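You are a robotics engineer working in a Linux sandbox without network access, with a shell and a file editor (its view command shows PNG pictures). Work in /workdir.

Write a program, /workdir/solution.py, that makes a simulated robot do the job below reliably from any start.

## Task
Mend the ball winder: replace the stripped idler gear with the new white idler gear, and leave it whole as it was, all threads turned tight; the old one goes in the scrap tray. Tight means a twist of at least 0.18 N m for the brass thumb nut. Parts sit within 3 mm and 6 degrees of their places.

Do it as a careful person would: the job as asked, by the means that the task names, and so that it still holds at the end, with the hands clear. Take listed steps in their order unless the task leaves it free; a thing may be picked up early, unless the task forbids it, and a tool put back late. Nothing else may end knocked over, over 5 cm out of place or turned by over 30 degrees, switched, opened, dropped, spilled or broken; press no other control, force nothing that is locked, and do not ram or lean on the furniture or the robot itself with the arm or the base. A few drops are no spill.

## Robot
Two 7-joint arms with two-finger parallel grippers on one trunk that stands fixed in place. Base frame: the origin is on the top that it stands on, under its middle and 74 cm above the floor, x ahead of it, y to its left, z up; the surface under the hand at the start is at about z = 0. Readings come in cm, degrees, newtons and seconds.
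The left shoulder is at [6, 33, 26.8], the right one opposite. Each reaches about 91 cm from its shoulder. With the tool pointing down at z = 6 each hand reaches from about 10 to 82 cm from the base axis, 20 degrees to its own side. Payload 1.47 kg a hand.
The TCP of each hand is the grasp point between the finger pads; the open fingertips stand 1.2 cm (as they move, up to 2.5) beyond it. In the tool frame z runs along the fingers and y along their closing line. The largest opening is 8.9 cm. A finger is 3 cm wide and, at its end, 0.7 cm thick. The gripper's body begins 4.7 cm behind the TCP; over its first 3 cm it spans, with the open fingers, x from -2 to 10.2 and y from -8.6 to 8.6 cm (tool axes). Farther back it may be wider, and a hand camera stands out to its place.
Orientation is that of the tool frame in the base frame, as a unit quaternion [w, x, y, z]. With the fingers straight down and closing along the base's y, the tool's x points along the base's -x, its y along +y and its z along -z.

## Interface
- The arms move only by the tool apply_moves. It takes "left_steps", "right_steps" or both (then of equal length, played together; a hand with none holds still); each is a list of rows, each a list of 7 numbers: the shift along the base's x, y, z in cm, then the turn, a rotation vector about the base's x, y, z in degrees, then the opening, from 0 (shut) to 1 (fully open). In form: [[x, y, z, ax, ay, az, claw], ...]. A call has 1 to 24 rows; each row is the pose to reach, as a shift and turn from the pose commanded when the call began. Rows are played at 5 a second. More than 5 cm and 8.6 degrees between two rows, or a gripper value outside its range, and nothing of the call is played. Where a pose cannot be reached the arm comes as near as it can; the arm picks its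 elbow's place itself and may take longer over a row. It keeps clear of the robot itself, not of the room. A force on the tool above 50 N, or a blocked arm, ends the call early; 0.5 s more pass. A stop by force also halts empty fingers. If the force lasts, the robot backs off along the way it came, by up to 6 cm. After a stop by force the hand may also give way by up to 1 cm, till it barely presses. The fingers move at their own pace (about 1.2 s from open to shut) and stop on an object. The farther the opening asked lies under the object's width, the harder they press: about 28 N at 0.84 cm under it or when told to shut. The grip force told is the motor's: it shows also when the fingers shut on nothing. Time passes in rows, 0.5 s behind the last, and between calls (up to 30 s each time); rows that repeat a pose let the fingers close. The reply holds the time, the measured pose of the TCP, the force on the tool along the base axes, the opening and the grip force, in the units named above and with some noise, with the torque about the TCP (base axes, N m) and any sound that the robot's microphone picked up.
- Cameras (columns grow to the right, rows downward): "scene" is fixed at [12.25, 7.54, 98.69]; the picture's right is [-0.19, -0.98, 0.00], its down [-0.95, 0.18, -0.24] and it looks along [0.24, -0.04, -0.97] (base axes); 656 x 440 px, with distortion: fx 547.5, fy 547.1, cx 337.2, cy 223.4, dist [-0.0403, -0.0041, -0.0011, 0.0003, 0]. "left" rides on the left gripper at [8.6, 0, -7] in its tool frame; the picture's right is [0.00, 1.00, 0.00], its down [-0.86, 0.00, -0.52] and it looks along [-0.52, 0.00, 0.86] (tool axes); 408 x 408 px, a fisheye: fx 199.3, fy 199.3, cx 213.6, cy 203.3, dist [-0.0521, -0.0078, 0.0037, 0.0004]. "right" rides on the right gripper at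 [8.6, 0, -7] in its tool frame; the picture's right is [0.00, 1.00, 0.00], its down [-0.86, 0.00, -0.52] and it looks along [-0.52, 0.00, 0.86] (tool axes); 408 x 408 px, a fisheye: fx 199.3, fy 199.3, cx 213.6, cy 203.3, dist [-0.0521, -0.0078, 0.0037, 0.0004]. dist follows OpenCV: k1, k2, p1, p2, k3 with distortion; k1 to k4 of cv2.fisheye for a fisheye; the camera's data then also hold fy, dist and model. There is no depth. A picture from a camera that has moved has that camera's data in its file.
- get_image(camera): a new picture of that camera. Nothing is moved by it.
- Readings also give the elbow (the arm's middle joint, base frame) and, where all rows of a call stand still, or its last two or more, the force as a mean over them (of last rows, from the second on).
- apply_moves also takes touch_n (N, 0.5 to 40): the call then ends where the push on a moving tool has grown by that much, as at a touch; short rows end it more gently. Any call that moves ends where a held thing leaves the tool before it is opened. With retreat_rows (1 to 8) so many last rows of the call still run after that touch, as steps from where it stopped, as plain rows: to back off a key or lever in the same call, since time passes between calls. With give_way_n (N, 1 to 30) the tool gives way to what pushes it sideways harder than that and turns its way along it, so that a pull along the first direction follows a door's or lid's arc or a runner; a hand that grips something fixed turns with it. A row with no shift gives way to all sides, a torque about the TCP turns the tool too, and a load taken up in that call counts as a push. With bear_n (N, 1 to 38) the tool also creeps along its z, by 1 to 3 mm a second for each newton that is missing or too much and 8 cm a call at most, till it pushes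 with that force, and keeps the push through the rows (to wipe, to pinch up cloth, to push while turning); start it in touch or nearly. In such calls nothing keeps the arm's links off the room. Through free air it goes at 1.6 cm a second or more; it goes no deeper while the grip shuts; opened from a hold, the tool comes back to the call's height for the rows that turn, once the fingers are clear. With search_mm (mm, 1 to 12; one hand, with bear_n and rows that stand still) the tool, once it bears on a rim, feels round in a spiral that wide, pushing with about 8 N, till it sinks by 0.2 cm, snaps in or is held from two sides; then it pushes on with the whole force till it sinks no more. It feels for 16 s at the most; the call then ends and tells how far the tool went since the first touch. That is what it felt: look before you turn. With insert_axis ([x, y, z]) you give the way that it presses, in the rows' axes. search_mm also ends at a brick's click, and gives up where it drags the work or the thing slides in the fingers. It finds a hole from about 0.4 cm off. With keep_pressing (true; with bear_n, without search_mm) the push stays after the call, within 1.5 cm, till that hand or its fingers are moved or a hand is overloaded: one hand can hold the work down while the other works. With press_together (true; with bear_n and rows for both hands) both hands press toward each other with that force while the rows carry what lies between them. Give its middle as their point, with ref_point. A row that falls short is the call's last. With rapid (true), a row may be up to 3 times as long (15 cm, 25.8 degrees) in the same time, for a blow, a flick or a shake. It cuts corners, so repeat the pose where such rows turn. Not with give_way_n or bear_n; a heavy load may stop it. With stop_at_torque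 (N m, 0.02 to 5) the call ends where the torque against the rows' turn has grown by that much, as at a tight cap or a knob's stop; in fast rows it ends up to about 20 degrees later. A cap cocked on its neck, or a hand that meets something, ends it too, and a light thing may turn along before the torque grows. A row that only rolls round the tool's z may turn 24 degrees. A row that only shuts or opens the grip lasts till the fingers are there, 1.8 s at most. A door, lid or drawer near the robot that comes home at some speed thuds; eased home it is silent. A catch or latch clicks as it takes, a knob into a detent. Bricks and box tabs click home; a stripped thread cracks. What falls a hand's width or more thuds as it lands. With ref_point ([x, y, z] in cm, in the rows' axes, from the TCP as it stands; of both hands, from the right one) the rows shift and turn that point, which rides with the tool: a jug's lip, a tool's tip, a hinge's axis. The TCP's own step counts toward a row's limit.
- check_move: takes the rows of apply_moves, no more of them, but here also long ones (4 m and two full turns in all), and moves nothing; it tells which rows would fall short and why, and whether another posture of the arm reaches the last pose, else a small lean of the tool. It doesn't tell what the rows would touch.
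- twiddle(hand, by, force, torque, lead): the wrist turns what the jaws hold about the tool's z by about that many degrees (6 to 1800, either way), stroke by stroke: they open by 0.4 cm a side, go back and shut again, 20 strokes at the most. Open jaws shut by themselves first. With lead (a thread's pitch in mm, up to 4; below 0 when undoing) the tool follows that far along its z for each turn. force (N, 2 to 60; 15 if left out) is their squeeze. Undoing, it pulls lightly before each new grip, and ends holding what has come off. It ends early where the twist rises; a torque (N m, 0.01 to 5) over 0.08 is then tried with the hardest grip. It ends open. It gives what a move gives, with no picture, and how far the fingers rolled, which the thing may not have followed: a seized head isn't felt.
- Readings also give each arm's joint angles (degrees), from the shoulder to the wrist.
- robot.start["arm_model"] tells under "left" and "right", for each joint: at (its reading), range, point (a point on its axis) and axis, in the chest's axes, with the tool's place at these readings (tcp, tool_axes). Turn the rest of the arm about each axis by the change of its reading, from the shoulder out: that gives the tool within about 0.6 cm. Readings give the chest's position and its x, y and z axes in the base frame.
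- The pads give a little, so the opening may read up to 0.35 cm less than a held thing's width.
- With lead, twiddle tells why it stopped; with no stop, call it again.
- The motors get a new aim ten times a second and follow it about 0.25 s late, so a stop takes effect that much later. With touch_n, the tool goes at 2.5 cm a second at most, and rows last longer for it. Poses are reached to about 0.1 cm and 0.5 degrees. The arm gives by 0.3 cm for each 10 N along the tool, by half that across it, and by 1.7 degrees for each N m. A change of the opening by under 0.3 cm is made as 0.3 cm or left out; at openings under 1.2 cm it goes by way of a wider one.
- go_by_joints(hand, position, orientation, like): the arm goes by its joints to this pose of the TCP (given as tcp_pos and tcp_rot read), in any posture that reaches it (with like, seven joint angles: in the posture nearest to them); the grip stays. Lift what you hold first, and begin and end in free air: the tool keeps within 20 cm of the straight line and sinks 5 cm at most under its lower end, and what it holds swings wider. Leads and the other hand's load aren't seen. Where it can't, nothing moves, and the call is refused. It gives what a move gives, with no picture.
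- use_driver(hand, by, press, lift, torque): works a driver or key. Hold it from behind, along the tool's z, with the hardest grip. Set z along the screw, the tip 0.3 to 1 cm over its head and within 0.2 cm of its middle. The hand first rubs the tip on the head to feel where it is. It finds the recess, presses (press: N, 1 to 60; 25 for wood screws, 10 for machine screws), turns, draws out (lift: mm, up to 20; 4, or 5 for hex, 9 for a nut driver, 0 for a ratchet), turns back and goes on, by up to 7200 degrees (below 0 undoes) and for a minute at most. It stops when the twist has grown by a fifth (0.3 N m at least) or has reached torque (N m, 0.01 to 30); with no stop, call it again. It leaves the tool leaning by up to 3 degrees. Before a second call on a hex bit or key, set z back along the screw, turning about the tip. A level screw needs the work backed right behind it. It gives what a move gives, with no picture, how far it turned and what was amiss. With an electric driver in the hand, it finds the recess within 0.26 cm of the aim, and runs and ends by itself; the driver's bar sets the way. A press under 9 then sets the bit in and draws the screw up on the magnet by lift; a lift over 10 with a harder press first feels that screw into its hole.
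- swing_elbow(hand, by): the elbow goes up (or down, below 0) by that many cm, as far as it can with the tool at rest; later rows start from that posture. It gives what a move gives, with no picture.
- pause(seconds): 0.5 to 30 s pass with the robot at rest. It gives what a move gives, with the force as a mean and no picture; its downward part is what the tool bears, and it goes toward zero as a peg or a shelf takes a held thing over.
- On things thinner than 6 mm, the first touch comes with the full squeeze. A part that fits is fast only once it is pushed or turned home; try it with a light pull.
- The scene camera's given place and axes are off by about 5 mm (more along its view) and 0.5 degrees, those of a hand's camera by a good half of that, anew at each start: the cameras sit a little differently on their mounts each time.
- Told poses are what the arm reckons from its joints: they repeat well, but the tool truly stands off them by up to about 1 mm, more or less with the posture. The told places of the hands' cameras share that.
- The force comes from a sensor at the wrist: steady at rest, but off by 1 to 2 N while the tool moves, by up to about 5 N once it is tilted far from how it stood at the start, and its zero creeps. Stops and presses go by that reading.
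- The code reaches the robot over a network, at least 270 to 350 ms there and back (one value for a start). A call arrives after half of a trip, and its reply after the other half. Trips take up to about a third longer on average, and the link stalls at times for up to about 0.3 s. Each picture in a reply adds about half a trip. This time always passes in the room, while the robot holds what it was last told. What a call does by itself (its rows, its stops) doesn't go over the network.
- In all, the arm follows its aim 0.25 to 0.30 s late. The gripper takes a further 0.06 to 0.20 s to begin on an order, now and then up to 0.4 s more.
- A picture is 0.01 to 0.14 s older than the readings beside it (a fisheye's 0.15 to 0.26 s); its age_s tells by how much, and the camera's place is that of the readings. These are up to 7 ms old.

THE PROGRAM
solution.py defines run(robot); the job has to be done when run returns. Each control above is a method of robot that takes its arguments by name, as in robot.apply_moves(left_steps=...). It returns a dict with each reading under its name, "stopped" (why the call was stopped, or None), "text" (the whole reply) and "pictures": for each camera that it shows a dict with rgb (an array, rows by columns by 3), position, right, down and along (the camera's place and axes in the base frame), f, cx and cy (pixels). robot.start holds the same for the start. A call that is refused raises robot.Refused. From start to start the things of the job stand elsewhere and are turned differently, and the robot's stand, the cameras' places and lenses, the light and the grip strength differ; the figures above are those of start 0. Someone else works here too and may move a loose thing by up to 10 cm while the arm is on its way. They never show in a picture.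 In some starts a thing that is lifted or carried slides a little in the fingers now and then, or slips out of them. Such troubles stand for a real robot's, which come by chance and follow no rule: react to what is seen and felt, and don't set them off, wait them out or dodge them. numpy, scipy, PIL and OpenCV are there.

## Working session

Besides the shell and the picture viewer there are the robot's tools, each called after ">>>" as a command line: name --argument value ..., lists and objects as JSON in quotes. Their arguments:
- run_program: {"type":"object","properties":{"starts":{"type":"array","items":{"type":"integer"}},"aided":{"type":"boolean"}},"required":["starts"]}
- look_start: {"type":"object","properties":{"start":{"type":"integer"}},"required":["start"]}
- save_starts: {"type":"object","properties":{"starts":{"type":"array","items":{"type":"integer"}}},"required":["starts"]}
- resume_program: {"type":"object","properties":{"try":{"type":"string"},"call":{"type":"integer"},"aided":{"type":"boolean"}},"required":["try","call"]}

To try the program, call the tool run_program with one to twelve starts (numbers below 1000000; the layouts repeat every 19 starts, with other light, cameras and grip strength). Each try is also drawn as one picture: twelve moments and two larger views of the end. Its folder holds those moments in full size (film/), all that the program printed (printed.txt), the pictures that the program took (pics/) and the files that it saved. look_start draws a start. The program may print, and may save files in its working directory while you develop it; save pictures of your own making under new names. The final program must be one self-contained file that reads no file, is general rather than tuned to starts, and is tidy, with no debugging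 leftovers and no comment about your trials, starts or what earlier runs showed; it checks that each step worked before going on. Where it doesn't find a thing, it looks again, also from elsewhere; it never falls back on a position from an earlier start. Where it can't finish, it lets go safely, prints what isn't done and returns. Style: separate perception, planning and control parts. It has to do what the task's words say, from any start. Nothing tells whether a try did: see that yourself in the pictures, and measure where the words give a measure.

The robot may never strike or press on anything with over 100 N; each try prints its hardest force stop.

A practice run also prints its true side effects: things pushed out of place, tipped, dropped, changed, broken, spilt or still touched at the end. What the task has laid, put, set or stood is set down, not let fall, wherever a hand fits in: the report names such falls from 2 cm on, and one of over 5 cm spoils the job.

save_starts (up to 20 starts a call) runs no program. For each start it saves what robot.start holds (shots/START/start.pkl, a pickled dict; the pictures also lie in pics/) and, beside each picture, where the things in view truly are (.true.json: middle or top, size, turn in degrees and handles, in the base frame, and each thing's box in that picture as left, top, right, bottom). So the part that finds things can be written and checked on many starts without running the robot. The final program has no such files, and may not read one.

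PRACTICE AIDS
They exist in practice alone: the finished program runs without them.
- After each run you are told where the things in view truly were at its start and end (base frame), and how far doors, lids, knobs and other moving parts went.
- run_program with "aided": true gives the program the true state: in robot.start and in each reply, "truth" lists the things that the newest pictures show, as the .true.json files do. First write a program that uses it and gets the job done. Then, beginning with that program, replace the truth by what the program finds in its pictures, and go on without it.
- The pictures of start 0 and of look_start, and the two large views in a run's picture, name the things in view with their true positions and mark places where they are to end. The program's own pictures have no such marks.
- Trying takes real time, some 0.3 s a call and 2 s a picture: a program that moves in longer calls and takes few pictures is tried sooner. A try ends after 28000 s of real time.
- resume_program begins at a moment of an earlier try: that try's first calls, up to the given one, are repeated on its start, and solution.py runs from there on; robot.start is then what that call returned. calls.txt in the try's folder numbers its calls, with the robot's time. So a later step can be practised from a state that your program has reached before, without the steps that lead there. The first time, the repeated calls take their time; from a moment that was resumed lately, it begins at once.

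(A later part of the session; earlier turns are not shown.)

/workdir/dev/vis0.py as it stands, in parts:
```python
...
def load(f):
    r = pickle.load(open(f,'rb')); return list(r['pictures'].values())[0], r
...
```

```bash
cd /workdir; cat src/70_job.py dev/wrap.py
```

```text
# ----------------------------------------------------------------------------
# Control: the hand's skills
# ----------------------------------------------------------------------------

LOOK_HEIGHT = 12.0
SURVEY_HEIGHT = 18.5
STROKE = 11 * ROLL_PER_ROW
THREAD_PITCH = 0.1
TIGHT_TORQUE = 0.27


class Hand:
    """Looks, travels, takes and puts down with one arm."""

    def __init__(self, arm, scene):
        self.arm, self.scene = arm, scene
        self.planner = Planner(scene, arm.shoulder)
        self.held = self.grip = None

    def look(self):
        self.check_hold()
        view = self.arm.view(self.scene.mount)
        if self.scene.board.pose is not None:
            self.scene.judge_light(view)
        return view

    def check_hold(self):
        part = self.held
        if part:
            part.pose = self.arm.pose @ self.grip
            if self.arm.opening < 0.8:
                self.held = None
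                raise Setback(f"the {part.name} slipped out of the fingers")

    def move(self, target, **options):
        arrived = self.arm.move(target, **options)
        if not arrived and self.held:
            self.arm.stay(4)
        self.check_hold()
        if not arrived and "touch_n" not in options:
            raise Setback("the hand was stopped on its way")
        return arrived

    def feel_to(self, target, pace=0.3, force=3.0):
        """Moves gently till the target or a touch. Tells whether it got there."""
        return self.move(target, pace=pace, touch_n=force)

    def travel(self, target):
        """Goes to the target, or as far down towards it as is safe unseen, over all that is in the way."""
        arm = self.arm
        start, turn = arm.pose, arm.turn_to(target)
        opening = arm.opening if self.held else max(arm.opening, arm.claw * FULL_OPENING)
        height = self.planner.travel_height(start, target, turn, opening, self.held, self.grip)
        pace = 3.0 if self.held else 4.0
        if start.p[2] < height - 0.2:
            self.move(start.level_with(height), pace=pace / 2)
        self.move(target.level_with(max(height, target.p[2])), pace=pace, turn=turn)
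        height = self.planner.travel_height(target, target, 0, opening, self.held, self.grip)
        if arm.pose.p[2] > max(height, target.p[2]) + 0.3:
            self.move(target.level_with(max(height, target.p[2])), pace=pace / 2)

    def look_at(self, point, facing, height=SURVEY_HEIGHT):
        self.travel(self.planner.handy([Pose(at_height(point, height), downward(facing + turn))
                                        for turn in (0, 60, -60)]))
        return self.look()

    def find(self, thing, centre, radius):
        """Searches for a thing round a centre, from one side after another."""
        scene = self.scene
        facing = scene.base.pose.yaw
        spots = [(centre, facing), (centre, facing + 180)]
        spots += [(scene.base.pose([x, 0, 0]), facing + turn) for x in (-24, 0, 24) for turn in (0, 180)]
        for number, (spot, facing) in enumerate(spots):
            if not self.planner.reaches(Pose(spot, downward(self.planner.bearing(spot)))):
                continue
            view = self.look_at(spot, facing)
            if scene.search(thing, [view], spot, radius if number < 2 else 22):
                return
        raise Setback(f"the {thing.name} is nowhere to be seen")

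    def sight(self, part):
        """Measures a part that is to be taken in a new picture."""
        view = self.look()
        if part.seated:
            return self.scene.follow_winder(view)
        return self.scene.confirm(part, view)

    def reach_for(self, part):
        """Brings the open fingers round a part."""
        arm, scene, planner = self.arm, self.scene, self.planner
        arm.claw = part.gap / FULL_OPENING
        for _ in range(5):
            hover = planner.grasp(part)
            self.travel(hover.level_with(max(LOOK_HEIGHT, hover.p[2] + 4)))
            view = self.look()
            if part.seated:
                if not scene.follow_winder(view):
                    raise Setback("the winder is not where it stood")
            elif not scene.confirm(part, view) and not scene.search(part, [view], part.pose.p, 14):
                self.find(part, part.pose.p, 16)
            scene.keep_track(view, part)
            tool = planner.grasp(part)
            if norm((tool.p - hover.p)[:2]) > 1.5 or abs(wrap(tool.yaw - hover.yaw)) > 20:
                continue
            self.move(tool.level_with(arm.pose.p[2]))
            if self.feel_to(tool, pace=0.5, force=4.0) and self.sight(part):
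                self.move(Pose(part.pose.p + part.hold * UP,
                               downward(tool.yaw + (wrap(part.pose.yaw - tool.yaw, 180) if part.period else 0))))
                return
            self.move(arm.pose.level_with(tool.p[2] + 5), pace=1.5)
        raise Setback(f"the fingers do not get round the {part.name}")

    def close_on(self, part):
        """Shuts the fingers on the part between them and notes how it sits there."""
        arm = self.arm
        arm.set_opening(0)
        if abs(arm.opening - part.width) > 0.45:
            arm.set_opening(part.gap)
            raise Setback(f"the fingers missed the {part.name}")
        if not part.seated:
            self.scene.confirm(part, self.look())
        self.take_hold(part)

    def take_hold(self, part):
        if not part.period:
            part.pose = Pose(part.pose.p, about_z(self.arm.pose.yaw))
        self.held, self.grip = part, self.arm.pose.inverse() @ part.pose
        part.seated = False

    def lift_out(self, height, force=13.0):
        """Draws the held part straight up."""
        if not self.feel_to(self.arm.pose.raised(height), force=force):
            raise Setback(f"the {self.held.name} does not come off")

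    def check_grip(self, view):
        self.held.pose = self.scene.slide_in_hand(self.held, view)
        self.grip = self.arm.pose.inverse() @ self.held.pose

    def release(self, rise=4.0):
        part, self.held = self.held, None
        self.arm.set_opening(part.gap)
        self.move(self.arm.pose.raised(rise), pace=1.0)

    def set_down(self, plan):
        """Stands the held part where plan() puts the tool, after a look at the place."""
        part, scene = self.held, self.scene
        for _ in range(4):
            hover = plan()
            if hover is None:
                raise Setback(f"there is no room for the {part.name}")
            self.travel(hover.raised(3.0))
            view = self.look()
            self.check_grip(view)
            scene.keep_track(view, part)
            tool = plan()
            if tool is not None and norm((tool.p - hover.p)[:2]) < 1.6:
                break
        self.move(tool.level_with(self.arm.pose.p[2]))
        self.feel_to(tool.raised(0.6), pace=0.5)
        if self.feel_to(tool.raised(-1.2), pace=0.2) or self.arm.pose.p[2] > tool.p[2] + 1.5:
            self.move(tool.raised(3.0), pace=1.0)
            raise Setback(f"the {part.name} did not meet its place")
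        part.pose = part.pose.upright().level_with((tool @ self.grip).p[2])
        self.release()
        scene.confirm(part, self.look())

    def park(self):
        part, near = self.held, self.held.pose.p
        self.set_down(lambda: self.planner.parking(part, self.grip, near))

    def height_over_seat(self):
        self.check_hold()
        return self.held.pose.p[2] - self.scene.seat_of(self.held).p[2]

    def bear(self, force, rows, **options):
        self.arm.stay(rows, bear_n=force, **options)
        self.check_hold()

    def thread_on(self, wrist=None):
        """Lowers the held part over its pins till it rests at its perch."""
        arm, part, scene = self.arm, self.held, self.scene

        def aim():
            tool = self.planner.seating(part, self.grip)
            if wrist is None:
                return tool
            facing = arm.pose.yaw + wrist - arm.wrist + self.planner.bearing(tool.p) - self.planner.bearing(arm.pose.p)
            return scene.seat_of(part).upright(facing - scene.base.pose.yaw) @ self.grip.inverse()

        def resting():
            return self.height_over_seat() < part.perch + 0.3

        for _ in range(3):
            self.travel(aim().raised(part.entry))
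            for height in (None, part.entry):
                if height:
                    self.feel_to(aim().raised(height), pace=0.5)
                view = self.look()
                self.check_grip(view)
                if not scene.follow_winder(view):
                    raise Setback("the winder is not where it stood")
                self.move(aim().level_with(arm.pose.p[2]))
            self.feel_to(aim().raised(-0.6), pace=0.16)
            self.bear(5, 6 if resting() else 16, give_way_n=1)
            if not resting():
                self.bear(8, 4, search_mm=4)
            if resting():
                return
            self.feel_to(aim().raised(part.entry), force=10)
        raise Setback(f"the {part.name} does not go onto its place")

    def seat(self, rise=4.0):
        """Lets go of a part that is home."""
        part = self.held
        self.bear(1, 4)
        part.seated = True
        self.scene.put_winder(self.scene.base.pose)
        self.release(rise)

    def snap_home(self):
        for force in (20, 26):
            self.bear(force, 10, give_way_n=2)
            if self.arm.heard("snap"):
                return
            self.bear(1, 8)
            if not self.feel_to(self.arm.pose.raised(0.6), pace=0.06, force=3.0):
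                return
        raise Setback(f"the {self.held.name} does not snap home")

    def wind_wrist(self, angle):
        self.arm.screw(angle - self.arm.wrist)

    def unscrew(self, nut):
        """Turns the nut between the open fingers off its stud, stroke by stroke, and holds it."""
        arm = self.arm
        self.wind_wrist(-STROKE / 2)
        start = Pose(nut.pose.p + nut.hold * UP, downward(arm.pose.yaw))
        rise = THREAD_PITCH * STROKE / 360
        for stroke in range(13):
            self.move(start.raised(min(stroke * rise, nut.perch)))
            arm.set_opening(0)
            if abs(arm.opening - nut.width) > 0.45 or not arm.screw(STROKE, rise):
                arm.set_opening(nut.gap)
                raise Setback(f"the {nut.name} cannot be turned")
            top = arm.pose
            if stroke >= 6:
                if arm.move(top.raised(0.7), pace=0.1, touch_n=4):
                    nut.pose = nut.pose.level_with(arm.pose.p[2] - nut.hold)
                    return self.take_hold(nut)
                self.move(top)
            arm.set_opening(nut.width + 1.1)
            arm.screw(-STROKE)
        raise Setback(f"the {nut.name} does not come off its stud")

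    def screw_home(self):
        """Runs the nut that rests on its stud down and tightens it."""
        arm, nut = self.arm, self.held
        seat = self.scene.seat_of(nut)
        start = Pose(at_height(arm.pose.p, seat.p[2] + nut.perch + nut.hold), downward(arm.pose.yaw))
        fall = THREAD_PITCH * STROKE / 360
        self.held, nut.seated, nut.pose = None, True, seat
        for stroke in range(7):
            if stroke:
                arm.set_opening(0)
            running = arm.screw(-STROKE, -fall, stop_at_torque=0.1)
            arm.set_opening(nut.width + 1.1)
            self.wind_wrist(STROKE / 2)
            self.move(Pose(start.p - (stroke + 1) * fall * UP, downward(arm.pose.yaw)))
            if not running:
                break
        tight = False
        for _ in range(2):
            arm.twiddle(by=540, force=20, torque=TIGHT_TORQUE, lead=10 * THREAD_PITCH)
            tight = "rose to the torque" in arm.reply["text"]
            if tight:
                break
        arm.set_opening(nut.gap)
        self.move(arm.pose.raised(4.0), pace=1.0)
        if not tight:
            raise Setback(f"the {nut.name} does not get tight")


# ----------------------------------------------------------------------------
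# Control: the job
# ----------------------------------------------------------------------------

ATTEMPTS = 5


class Repair:
    def __init__(self, robot):
        self.robot = robot
        self.scene = Scene()
        self.arms = {side: Arm(robot, side) for side in ("right", "left")}
        self.wide_views = [arm.view(Pose(), robot.start["pictures"][side]) for side, arm in self.arms.items()]
        self.hand = None

    def steps(self):
        scene = self.scene
        steps = [("finding the winder", self.find_winder, None), ("measuring the winder", self.survey, None),
                 ("finding the white gear", self.find, scene.new_gear), ("finding the tray", self.find, scene.tray)]
        steps += [(f"taking off the {part.name}", self.take_off, part)
                  for part in (scene.cone, scene.crank, *scene.nuts, scene.cover)]
        steps += [("scrapping the stripped gear", self.scrap, scene.old_gear)]
        steps += [(f"fitting the {part.name}", self.fit, part)
                  for part in (scene.new_gear, scene.cover, *scene.nuts, scene.crank, scene.cone)]
        return steps

    def run(self):
        steps = self.steps()
        for number, (name, action, thing) in enumerate(steps):
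            if not self.attempt(name, action, thing):
                print("Not done:", "; ".join(step[0] for step in steps[number:]))
                break
        else:
            print("The winder is mended.")
        if self.hand:
            self.attempt("clearing the hand", self.clear_hand, None)

    def attempt(self, name, action, thing):
        for _ in range(ATTEMPTS):
            try:
                action(*([thing] if thing else []))
                return True
            except (Setback, self.robot.Refused) as trouble:
                print(f"While {name}: {trouble}")
        return False

    def find_winder(self):
        """Finds the winder, chooses the hand for the work and moves the other one aside."""
        scene, right, left = self.scene, self.arms["right"], self.arms["left"]
        for arm, y in ((right, -35), (right, -10), (left, 35), (left, 15), (None, 0)):
            if scene.find_winder(self.wide_views):
                break
            if arm is None:
                raise Setback("the winder is nowhere to be seen")
            target = Pose([38, y, 34], downward(0))
            arm.move(target, turn=arm.turn_to(target))
            self.wide_views.append(arm.view(Pose()))
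        centre = scene.base.pose.p
        worker, idle = (right, left) if norm((centre - right.shoulder)[:2]) < 58 else (left, right)
        side = np.sign(idle.shoulder[1])
        y = side * max(side * idle.pose.p[1], side * centre[1] + 42)
        idle.move(Pose([32, y, 33], downward(180 + 30 * side)))
        self.hand = Hand(worker, scene)

    def survey(self):
        hand, pose = self.hand, self.scene.base.pose
        middle = min((90, -90), key=lambda turn: abs(wrap(pose.yaw + turn - hand.planner.bearing(pose.p))))
        views = [hand.look_at(pose.p, pose.yaw + turn) for turn in (0, middle, 180)]
        if not self.scene.survey(views, self.wide_views):
            self.scene.find_winder(views)
            raise Setback("the winder does not look as it should")

    def find(self, thing):
        scene = self.scene
        for view in self.wide_views:
            scene.judge_light(view)
        centre = scene.base.pose.p
        if thing.pose is not None or any(scene.search(thing, [view], centre, 45) for view in self.wide_views):
            centre = thing.pose.p
        self.hand.find(thing, centre, 25)

    def take(self, part):
        """Gets the part into the hand, clear of its seat."""
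        hand = self.hand
        if hand.held is part:
            return
        if not part.seated:
            part.pose = part.pose.upright().level_with(BOARD_TOP)
        clear = self.scene.seat_of(part).p[2] + part.entry if part.seated else BOARD_TOP + 1.0
        hand.reach_for(part)
        if part.seated and part in self.scene.nuts:
            hand.unscrew(part)
        else:
            hand.close_on(part)
        hand.lift_out(clear - part.pose.p[2])

    def take_off(self, part):
        self.take(part)
        self.hand.park()

    def scrap(self, gear):
        hand = self.hand
        self.take(gear)
        hand.set_down(lambda: hand.planner.scrapping(gear, hand.grip))
        if not self.scene.confirm(self.scene.tray, hand.look()) or not self.scene.in_tray(gear):
            raise Setback("the stripped gear is not in the tray")

    def fit(self, part):
        hand, scene = self.hand, self.scene
        self.take(part)
        if part in scene.nuts:
            hand.thread_on(wrist=STROKE / 2)
            hand.screw_home()
        else:
            hand.thread_on()
            if part in (scene.crank, scene.cone):
                hand.snap_home()
            hand.seat()

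    def clear_hand(self):
        hand = self.hand
        if hand.held:
            hand.park()
        hand.move(hand.arm.pose.level_with(max(hand.arm.pose.p[2], 28)), pace=2.0)


def run(robot):
    Repair(robot).run()


# ---- development wrapper ----
import pickle, time as _time
np.set_printoptions(suppress=True, precision=2, linewidth=250)
LOG = open('log.txt', 'w')
def log(*a): print(*a, file=LOG, flush=True)
class Proxy:
    def __init__(s, robot):
        s._r = robot; s.start = robot.start; s.Refused = robot.Refused; s.n = 0; s.last = robot.start; s.truth = None; s.job = None
    def __getattr__(s, name):
        def call(**kw):
            r = getattr(s._r, name)(**kw); s.n += 1
            if name == 'get_image':
                d = dict(r); d['read'] = {k: v for k, v in s.last.items() if k != 'pictures'}
                if s.job:
                    sc = s.job.scene; d['mount'] = (sc.mount.p, sc.mount.R)
                    d['belief'] = {t.name: (t.pose.p, t.pose.R, getattr(t, 'seated', None)) for t in (sc.board, *sc.things()) if t.pose is not None}
                pickle.dump(d, open(f'p{s.n:04d}.pkl', 'wb')); s.truth = r.get('truth'); log(f'#{s.n} picture')
                return r
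            if 'clock' not in r: log(f'#{s.n} {name}', r['text'][:300]); return r
            s.last = r; side = kw.get('hand') or ('left' if 'left_steps' in kw else 'right')
            R = Rotation.from_quat(np.roll(r[side+'_tcp_rot'], -1)).as_matrix()
            keys = ('clock','left_','right_','chest','left joints','right joints','stops so far')
            extra = ' | '.join(l[:170] for l in r['text'].split('\n') if not l.startswith(keys))
            rows = kw.get(side+'_steps'); o = {k: v for k, v in kw.items() if 'steps' not in k}
            log(f"#{s.n} t={r['clock']:.0f} {len(rows) if rows else name} {np.array(rows[-1]) if rows else ''} {o or ''} p={np.array(r[side+'_tcp_pos'])} h={heading(R[:,0]):.1f} tl={R[:2,2]*57.3} F={np.array(r[side+'_force'])} T={r[side+'_wrist_torque'][2]:.2f} o={r[side+'_opening']} j7={r[side+'_joint angles'][6]:.0f} {extra}")
            return r
        return call
NAMES = {'cone':'winding cone','crank':'winder crank','cover':'gear cover','stripped gear':'stripped idler gear','white gear':'white idler gear','winder':'ball winder base','scrap tray':'scrap tray'}
def vs_truth(thing):
    if not PROXY.truth or thing.pose is None: return ''
    T = [t for t in PROXY.truth if t['name'] == NAMES.get(thing.name, 'brass thumb nut') and 'centre' in t]
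    if not T: return 'no truth'
    mid = {'cone':[0,0,4.35],'crank':[-1.4,0,2.4],'cover':[0,0,.8],'winder':[0,0,3.05],'scrap tray':[0,0,1]}.get(thing.name, [0,0,1.05 if 'gear' in thing.name else .8])
    c = thing.pose(mid); t = min(T, key=lambda t: norm(c-t['centre']))
    dy = wrap(thing.pose.yaw - t['yaw'] - (90 if thing.name == 'crank' else 0), min(thing.period, 180)) if thing.period else 0
    return f"err={c-t['centre']} dyaw={dy:.1f} tilt={thing.pose.tilt:.1f}/{t.get('tilt')}"
def trace(cls, name, thing=None):
    fn = getattr(cls, name)
    def wrapped(self, *a, **k):
        t0 = _time.process_time(); r = fn(self, *a, **k); th = thing(self, *a)
        if name == 'slide_in_hand':
            old = th.pose; log('   slide', r.p-old.p, rotation_vector(r.R@old.R.T)); th.pose = r
        log(f'   {name} {th.name} -> {r if not isinstance(r, Pose) else ""} {th.pose.p if th.pose else None} {vs_truth(th)} cpu={_time.process_time()-t0:.1f}'); return r
    setattr(cls, name, wrapped)
for _n in ('confirm', 'search', 'slide_in_hand'): trace(Scene, _n, lambda s, t, *a: t)
for _n in ('follow_winder', 'survey', 'find_winder'): trace(Scene, _n, lambda s, *a: s.base)
_em, _cm, _settle = edge_match, colour_match, Scene.settle
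LAST = {}
def edge_match(*a): LAST['e'] = _em(*a); return LAST['e']
def colour_match(*a): LAST['c'] = _cm(*a); return LAST['c']
def settle(self, thing, pose, views, *a, **k):
    r = _settle(self, thing, pose, views, *a, **k); log(f"      settle {thing.name} {r[0].p} e={LAST['e'][0]:.2f}/{LAST['e'][1]} c={LAST['c']:.2f} s={r[1]:.2f} moved={norm(r[0].p-pose.p):.2f}"); return r
Scene.settle = settle
_fw = Scene.follow_winder
def follow_winder(self, *a): r = _fw(self, *a); log(f"      winder e={LAST['e'][0]:.2f}/{LAST['e'][1]}"); return r
Scene.follow_winder = follow_winder
_attempt = Repair.attempt
def attempt(self, name, action, thing):
    def act(*a):
        log(f'== {name}')
        try: return action(*a)
        except Setback as e: log(f'!! SETBACK {e}'); raise
    return _attempt(self, name, act, thing)
Repair.attempt = attempt
def run(robot):
    global PROXY
    PROXY = Proxy(robot); job = Repair(PROXY); PROXY.job = job
    job.run(); print('time', PROXY.last['clock'], 'calls', PROXY.n)
```

```bash
cd /workdir; cat dev/drops.py dev/t2.py dev/t1.py dev/e_drop.py; python3 - <<'E'
import pickle,numpy as np,json,glob
np.set_printoptions(precision=2,suppress=True)
for c,p,R in pickle.load(open('tmp/fallen.pkl','rb')):
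    if 'cov' in str(c): print(c,p,R[2])
t=json.load(open(glob.glob('shots/0/pics/*scene*.true.json')[0]))
for x in (t if isinstance(t,list) else t.get('things',t)): print({k:v for k,v in x.items() if k!='box'})
E
```

```text
exec(open('/workdir/dev/lib.py').read())
import re
def cases():
    out=[]
    for run in sorted(glob.glob('/workdir/runs/016_*')):
        pics=[]; wide=None
        for l in open(run+'/log.txt'):
            if re.match(r'#\d+ picture',l): pics.append(f'{run}/p{int(l.split()[0][1:]):04d}.pkl')
            m=re.match(r'DROP (.*) \[(.*)\] (\S+)',l)
            if m: drop=np.array(m[2].split(),float); t0=float(m[3])
            if l.startswith('WIDE'): wide=pics[-3:]
            m=re.match(r'NEAR (.*) \d+ (\{.*)',l)
            if m: out.append(dict(run=run.split('_')[-1], name=m[1], truth=eval(m[2]), wide=wide, near=pics[-3:], drop=drop, t0=t0))
    return out
def rename(n): return n.replace(' at the ',' by the ')
def scene_of(f):
    r=pickle.load(open(f,'rb')); sc=Scene(); sc.mount=Pose(*r['mount']); B={rename(k):v for k,v in r['belief'].items()}
    for t in (sc.board, sc.base, sc.tray, *sc.parts):
        if t.name in B:
            p,R,s=B[t.name]; t.pose=Pose(p,R)
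            if s is not None: t.seated=s
    return sc
def views_of(fs, sc):
    vs=[loadview(f, sc.mount) for f in fs]
    for v in vs: sc.judge_light(v)
    return vs
exec(open('/workdir/dev/drops.py').read())
from multiprocessing import Pool
MID={'con':[0,0,4.35],'cra':[-1.4,0,2.4],'cov':[0,0,.8],'nut':[0,0,.8],'whi':[0,0,1.05]}
def one(c):
    sc=scene_of(c['wide'][0]); part=next(p for p in sc.parts if p.name==rename(c['name']))
    W=views_of(c['wide'],sc); N=views_of(c['near'],sc); t0=time.time()
    for p in sc.parts: p.lost = p is part or (not p.seated and p.pose.p[2]<0.85)
    tr=np.array(c['truth']['centre'])
    P=sc.patches(part,W,c['drop'])
    rank=next((i for i,p in enumerate(P) if norm(p-tr)<(9 if part is sc.cover else 3.5)),None)
    ok=sc.locate(part,P[rank] if rank is not None else tr,W,N); pose=part.pose; b=part.body; others=sc.bodies(part)
    e,n=edge_match([b],N,others)
    txt=f"{c['run'][5:]} {c['name'][:3]} r{rank} {ok} t={c['truth']['tilt']}/{pose.tilt:.0f} err={norm(pose(MID[c['name'][:3]])-tr):.2f} e={e:.2f} {time.time()-t0:.0f}s"
    good = ok and abs(pose.tilt-c['truth']['tilt'])<9 and rank==0
    return c['name'][:3], txt, good, (c, pose.p, pose.R)
C=[c for c in cases() if len(sys.argv)<2 or c['name'][:3] in sys.argv[1:]]
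R=sorted(Pool(2).map(one,C,1),key=lambda r:r[0])
print(sum(r[2] for r in R), len(R)); [print(r[1]) for r in R if not r[2]]
if len(sys.argv)<2: pickle.dump([r[3] for r in R if r[2]], open('/workdir/tmp/fallen.pkl','wb'))
exec(open('/workdir/dev/lib.py').read())
class R: pass
for i in range(19):
    r=R(); r.start=pickle.load(open(f'shots/{i}/start.pkl','rb')); job=Repair(r); sc=job.scene; t=time.time()
    tr=json.load(open(glob.glob(f'shots/{i}/pics/*right.true.json')[0])); tr=tr if isinstance(tr,list) else [x for x in tr.values() if isinstance(x,list)][0]; tb=true_bodies(tr)
    ok=sc.find_winder(job.wide_views); sc.put_winder(tb['ball winder base'].pose); sc.crank.seat=sc.crank.seat.upright(-90); sc.put_winder(sc.base.pose)
    sc.board.pose=align([Body(BOARD,sc.base.pose)],job.wide_views,sc.bodies(),[span(12,.4),span(9,.3),[0],[0],[0],[0]])
    for v in job.wide_views: sc.judge_light(v)
    out=[]
    for th,n in ((sc.new_gear,'white idler gear'),(sc.tray,'scrap tray')):
        f=any(sc.search(th,[v],sc.base.pose.p,45) for v in job.wide_views); out.append((f,round(norm(th.pose.p-tb[n].pose.p),1) if f else None)); th.pose=tb[n].pose
    pl=Planner(sc,job.arms['right'].shoulder); spots=[]
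    for p in (sc.cone,sc.crank,*sc.nuts,sc.cover):
        tool=pl.grasp(p); grip=tool.inverse()@p.pose; p.seated=False; q=pl.parking(p,grip,p.pose.p); p.pose=q@grip; spots.append(tuple(int(round(x)) for x in (p.pose.p-sc.base.pose.p)[:2])+((round(p.pose.yaw-sc.seat_of(p).yaw),) if abs(p.pose.yaw-sc.seat_of(p).yaw)>1 else ()))
    print(i,ok,sc.base.pose.p[:2],(sc.board.pose.p-sc.base.pose.p)[:2],out,'gear',(sc.new_gear.pose.p-sc.base.pose.p)[:2],spots,round(pl.grasp(sc.new_gear).yaw),round(time.time()-t,1),round(job.arms['right'].wrist),round(job.arms['left'].wrist))

def drop_steps(self):
    scene = self.scene
    rng = np.random.default_rng(int(abs(self.robot.start['right_tcp_pos'][0]) * 1000 + abs(self.robot.start['left_tcp_pos'][1]) * 10))
    def drop(part):
        hand = self.hand; arm = hand.arm
        self.take(part)
        big = part in (scene.cone, scene.crank, scene.cover)
        base = scene.base.pose
        if part in (scene.cone, scene.crank):
            spot = base([rng.uniform(-10, 10), rng.uniform(7.5, 11) * (1 if part is scene.cone else -1), 0])
            if rng.random() < 0.25: spot = base([part.seat.p[0] + rng.uniform(-1, 1), rng.uniform(-4, 4), 0])
        elif part is scene.cover: spot = base([rng.uniform(-2, 2), rng.uniform(-7, 7), 0])
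        else: spot = base([rng.uniform(-13, 13), rng.uniform(-6, 6), 0])
        tilt = rng.uniform(0, 8) if (part is scene.cover or rng.random() < 0.35) else rng.uniform(15, 45)
        yaw = base.yaw + (rng.uniform(-15, 15) if part is scene.cover else rng.uniform(-180, -10))
        R = downward(yaw) @ rotation([0, tilt, 0])
        tool = Pose(at_height(spot, 4.2 + part.hold + rng.uniform(0, 3)), R)
        hand.travel(tool)
        hand.held = None; part.pose = arm.pose @ hand.grip
        log('DROP', part.name, part.pose.p, tilt)
        arm.set_opening(FULL_OPENING)
        hand.move(arm.pose.level_with(20))
        b = hand.planner.bearing(spot)
        for t in (-120, 0, 120): hand.look_at(spot, b + t)
        log('WIDE', part.name, PROXY.n)
        T = [t for t in PROXY.truth if t['name'] == NAMES.get(part.name, 'brass thumb nut') and 'centre' in t]
        T = [t for t in T if not any(o is not part and o.solids == part.solids and norm(o.pose.p[:2] - t['centre'][:2]) < 1.0 for o in scene.parts)]
        if not T: return
        t = min(T, key=lambda t: norm(t['centre'][:2] - spot[:2]))
        part.pose = Pose(at_height(t['centre'], t['foot_top_z'][0]), part.pose.upright().R)
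        for turn in (120, 0, -120): hand.look_at(part.pose.p, b + turn, max(11, t['foot_top_z'][1] + 6))
        log('NEAR', part.name, PROXY.n, t)
    def safe(part):
        try: drop(part)
        except Setback as e:
            log('!! failed', e); self.hand.held = None; self.hand.arm.set_opening(8); self.hand.move(self.hand.arm.pose.level_with(20))
    steps = [("finding the winder", self.find_winder, None), ("measuring the winder", self.survey, None),
             ("finding the white gear", self.find, scene.new_gear), ("finding the tray", self.find, scene.tray)]
    return steps + [('drop ' + p.name, safe, p) for p in (scene.cone, scene.crank, *scene.nuts, scene.cover, scene.new_gear)]
Repair.steps = drop_steps
{'run': 'start0', 'name': 'cover', 'truth': {'name': 'gear cover', 'centre': [42.5, 13.0, 4.3], 'size': [23.6, 5.4, 1.6], 'yaw': -81.0, 'tilt': 6, 'foot_top_z': [2.3, 6.3]}, 'wide': ['/workdir/runs/016_start0/p0233.pkl', '/workdir/runs/016_start0/p0235.pkl', '/workdir/runs/016_start0/p0237.pkl'], 'near': ['/workdir/runs/016_start0/p0239.pkl', '/workdir/runs/016_start0/p0241.pkl', '/workdir/runs/016_start0/p0243.pkl'], 'drop': array([42.01, 13.51,  6.03]), 't0': 0.188392336300776} [42.48 13.03  3.51] [-0.1  -0.01  0.99]
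{'run': 'start2', 'name': 'cover', 'truth': {'name': 'gear cover', 'centre': [39.9, 13.0, 3.0], 'size': [23.6, 5.4, 1.6], 'yaw': -87.0, 'tilt': 32, 'foot_top_z': [0.9, 5.1]}, 'wide': ['/workdir/runs/016_start2/p0231.pkl', '/workdir/runs/016_start2/p0233.pkl', '/workdir/runs/016_start2/p0235.pkl'], 'near': ['/workdir/runs/016_start2/p0237.pkl', '/workdir/runs/016_start2/p0239.pkl', '/workdir/runs/016_start2/p0241.pkl'], 'drop': array([39.57, 12.87,  7.04]), 't0': 4.704457287205232} [39.38 13.02  2.34] [0.   0.53 0.85]
{'run': 'start3', 'name': 'cover', 'truth': {'name': 'gear cover', 'centre': [30.1, -21.4, 3.0], 'size': [23.6, 5.4, 1.6], 'yaw': -96.0, 'tilt': 32, 'foot_top_z': [0.9, 5.1]}, 'wide': ['/workdir/runs/016_start3/p0237.pkl', '/workdir/runs/016_start3/p0239.pkl', '/workdir/runs/016_start3/p0241.pkl'], 'near': ['/workdir/runs/016_start3/p0243.pkl', '/workdir/runs/016_start3/p0245.pkl', '/workdir/runs/016_start3/p0247.pkl'], 'drop': array([ 29.9 , -21.32,   7.03]), 't0': 1.5304681167556087} [ 30.38 -21.48   2.35] [-0.   -0.54  0.84]
{'run': 'start5', 'name': 'cover', 'truth': {'name': 'gear cover', 'centre': [29.5, 11.6, 2.6], 'size': [23.6, 5.4, 1.6], 'yaw': -86.0, 'tilt': 20, 'foot_top_z': [0.9, 4.2]}, 'wide': ['/workdir/runs/016_start5/p0233.pkl', '/workdir/runs/016_start5/p0235.pkl', '/workdir/runs/016_start5/p0237.pkl'], 'near': ['/workdir/runs/016_start5/p0239.pkl', '/workdir/runs/016_start5/p0241.pkl', '/workdir/runs/016_start5/p0243.pkl'], 'drop': array([29.28, 11.71,  5.45]), 't0': 7.351451957973585} [29.52 11.59  1.74] [-0.   -0.33  0.94]
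{'run': 'start9', 'name': 'cover', 'truth': {'name': 'gear cover', 'centre': [37.6, -33.6, 3.0], 'size': [23.6, 5.4, 1.6], 'yaw': -74.0, 'tilt': 32, 'foot_top_z': [0.9, 5.1]}, 'wide': ['/workdir/runs/016_start9/p0254.pkl', '/workdir/runs/016_start9/p0256.pkl', '/workdir/runs/016_start9/p0258.pkl'], 'near': ['/workdir/runs/016_start9/p0260.pkl', '/workdir/runs/016_start9/p0263.pkl', '/workdir/runs/016_start9/p0267.pkl'], 'drop': array([ 35.93, -33.56,  10.54]), 't0': 6.601052236519258} [ 37.31 -33.59   2.34] [-0.    0.53  0.85]
{'name': 'drive gear', 'centre': [35.5, 16.2, 4.2], 'size': [6.7, 6.7, 3.1], 'yaw': -90.0, 'tilt': 0, 'foot_top_z': [2.6, 5.7]}
{'name': 'white idler gear', 'centre': [39.5, -5.3, 2.0], 'size': [3.5, 3.5, 2.1], 'yaw': -89.0, 'tilt': 0, 'foot_top_z': [0.9, 3.0]}
{'name': 'gear cover', 'centre': [35.5, 12.0, 4.6], 'size': [23.6, 5.4, 1.6], 'yaw': -90.0, 'tilt': 0, 'foot_top_z': [3.8, 5.4]}
{'name': 'brass thumb nut', 'centre': [35.5, 22.2, 6.2], 'size': [2.6, 2.6, 1.6], 'yaw': -90.0, 'tilt': 0, 'foot_top_z': [5.4, 7.0]}
{'name': 'brass thumb nut', 'centre': [35.5, 1.8, 6.2], 'size': [2.6, 2.6, 1.6], 'yaw': -90.0, 'tilt': 0, 'foot_top_z': [5.4, 7.0]}
{'name': 'winder crank', 'centre': [34.1, 16.2, 8.1], 'size': [3.2, 6.0, 4.8], 'yaw': -90.0, 'tilt': 0, 'foot_top_z': [5.7, 10.5]}
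{'name': 'winding cone', 'centre': [35.5, 7.8, 10.1], 'size': [5.8, 5.8, 8.7], 'yaw': -90.0, 'tilt': 0, 'foot_top_z': [5.7, 14.4]}
{'name': 'stripped idler gear', 'centre': [35.5, 11.0, 3.7], 'size': [3.5, 3.5, 2.1], 'yaw': -90.0, 'tilt': 0, 'foot_top_z': [2.6, 4.7]}
{'name': 'scrap tray', 'top': [44.5, -18.0, 1.3], 'size': [11.0, 8.0], 'yaw': -90.0}
{'name': 'ball winder base', 'centre': [35.5, 12.0, 4.0], 'size': [24.0, 9.6, 6.1], 'yaw': -90.0, 'tilt': 0, 'foot_top_z': [0.9, 7.0]}
{'name': 'brown project board', 'centre': [38.5, 12.0, 0.5], 'size': [90.0, 36.0, 0.9], 'yaw': -90.0, 'tilt': 0, 'foot_top_z': [0.0, 0.9]}
{'name': 'scrap tray', 'centre': [44.5, -18.0, 1.9], 'size': [12.0, 9.0, 2.0], 'yaw': -90.0, 'tilt': 0, 'foot_top_z': [0.9, 2.9]}
{'name': 'winder leaflet', 'centre': [67.5, 12.0, 13.3], 'size': [42.0, 19.3, 26.5], 'yaw': -90.0, 'tilt': 0, 'foot_top_z': [0.0, 26.5]}
```

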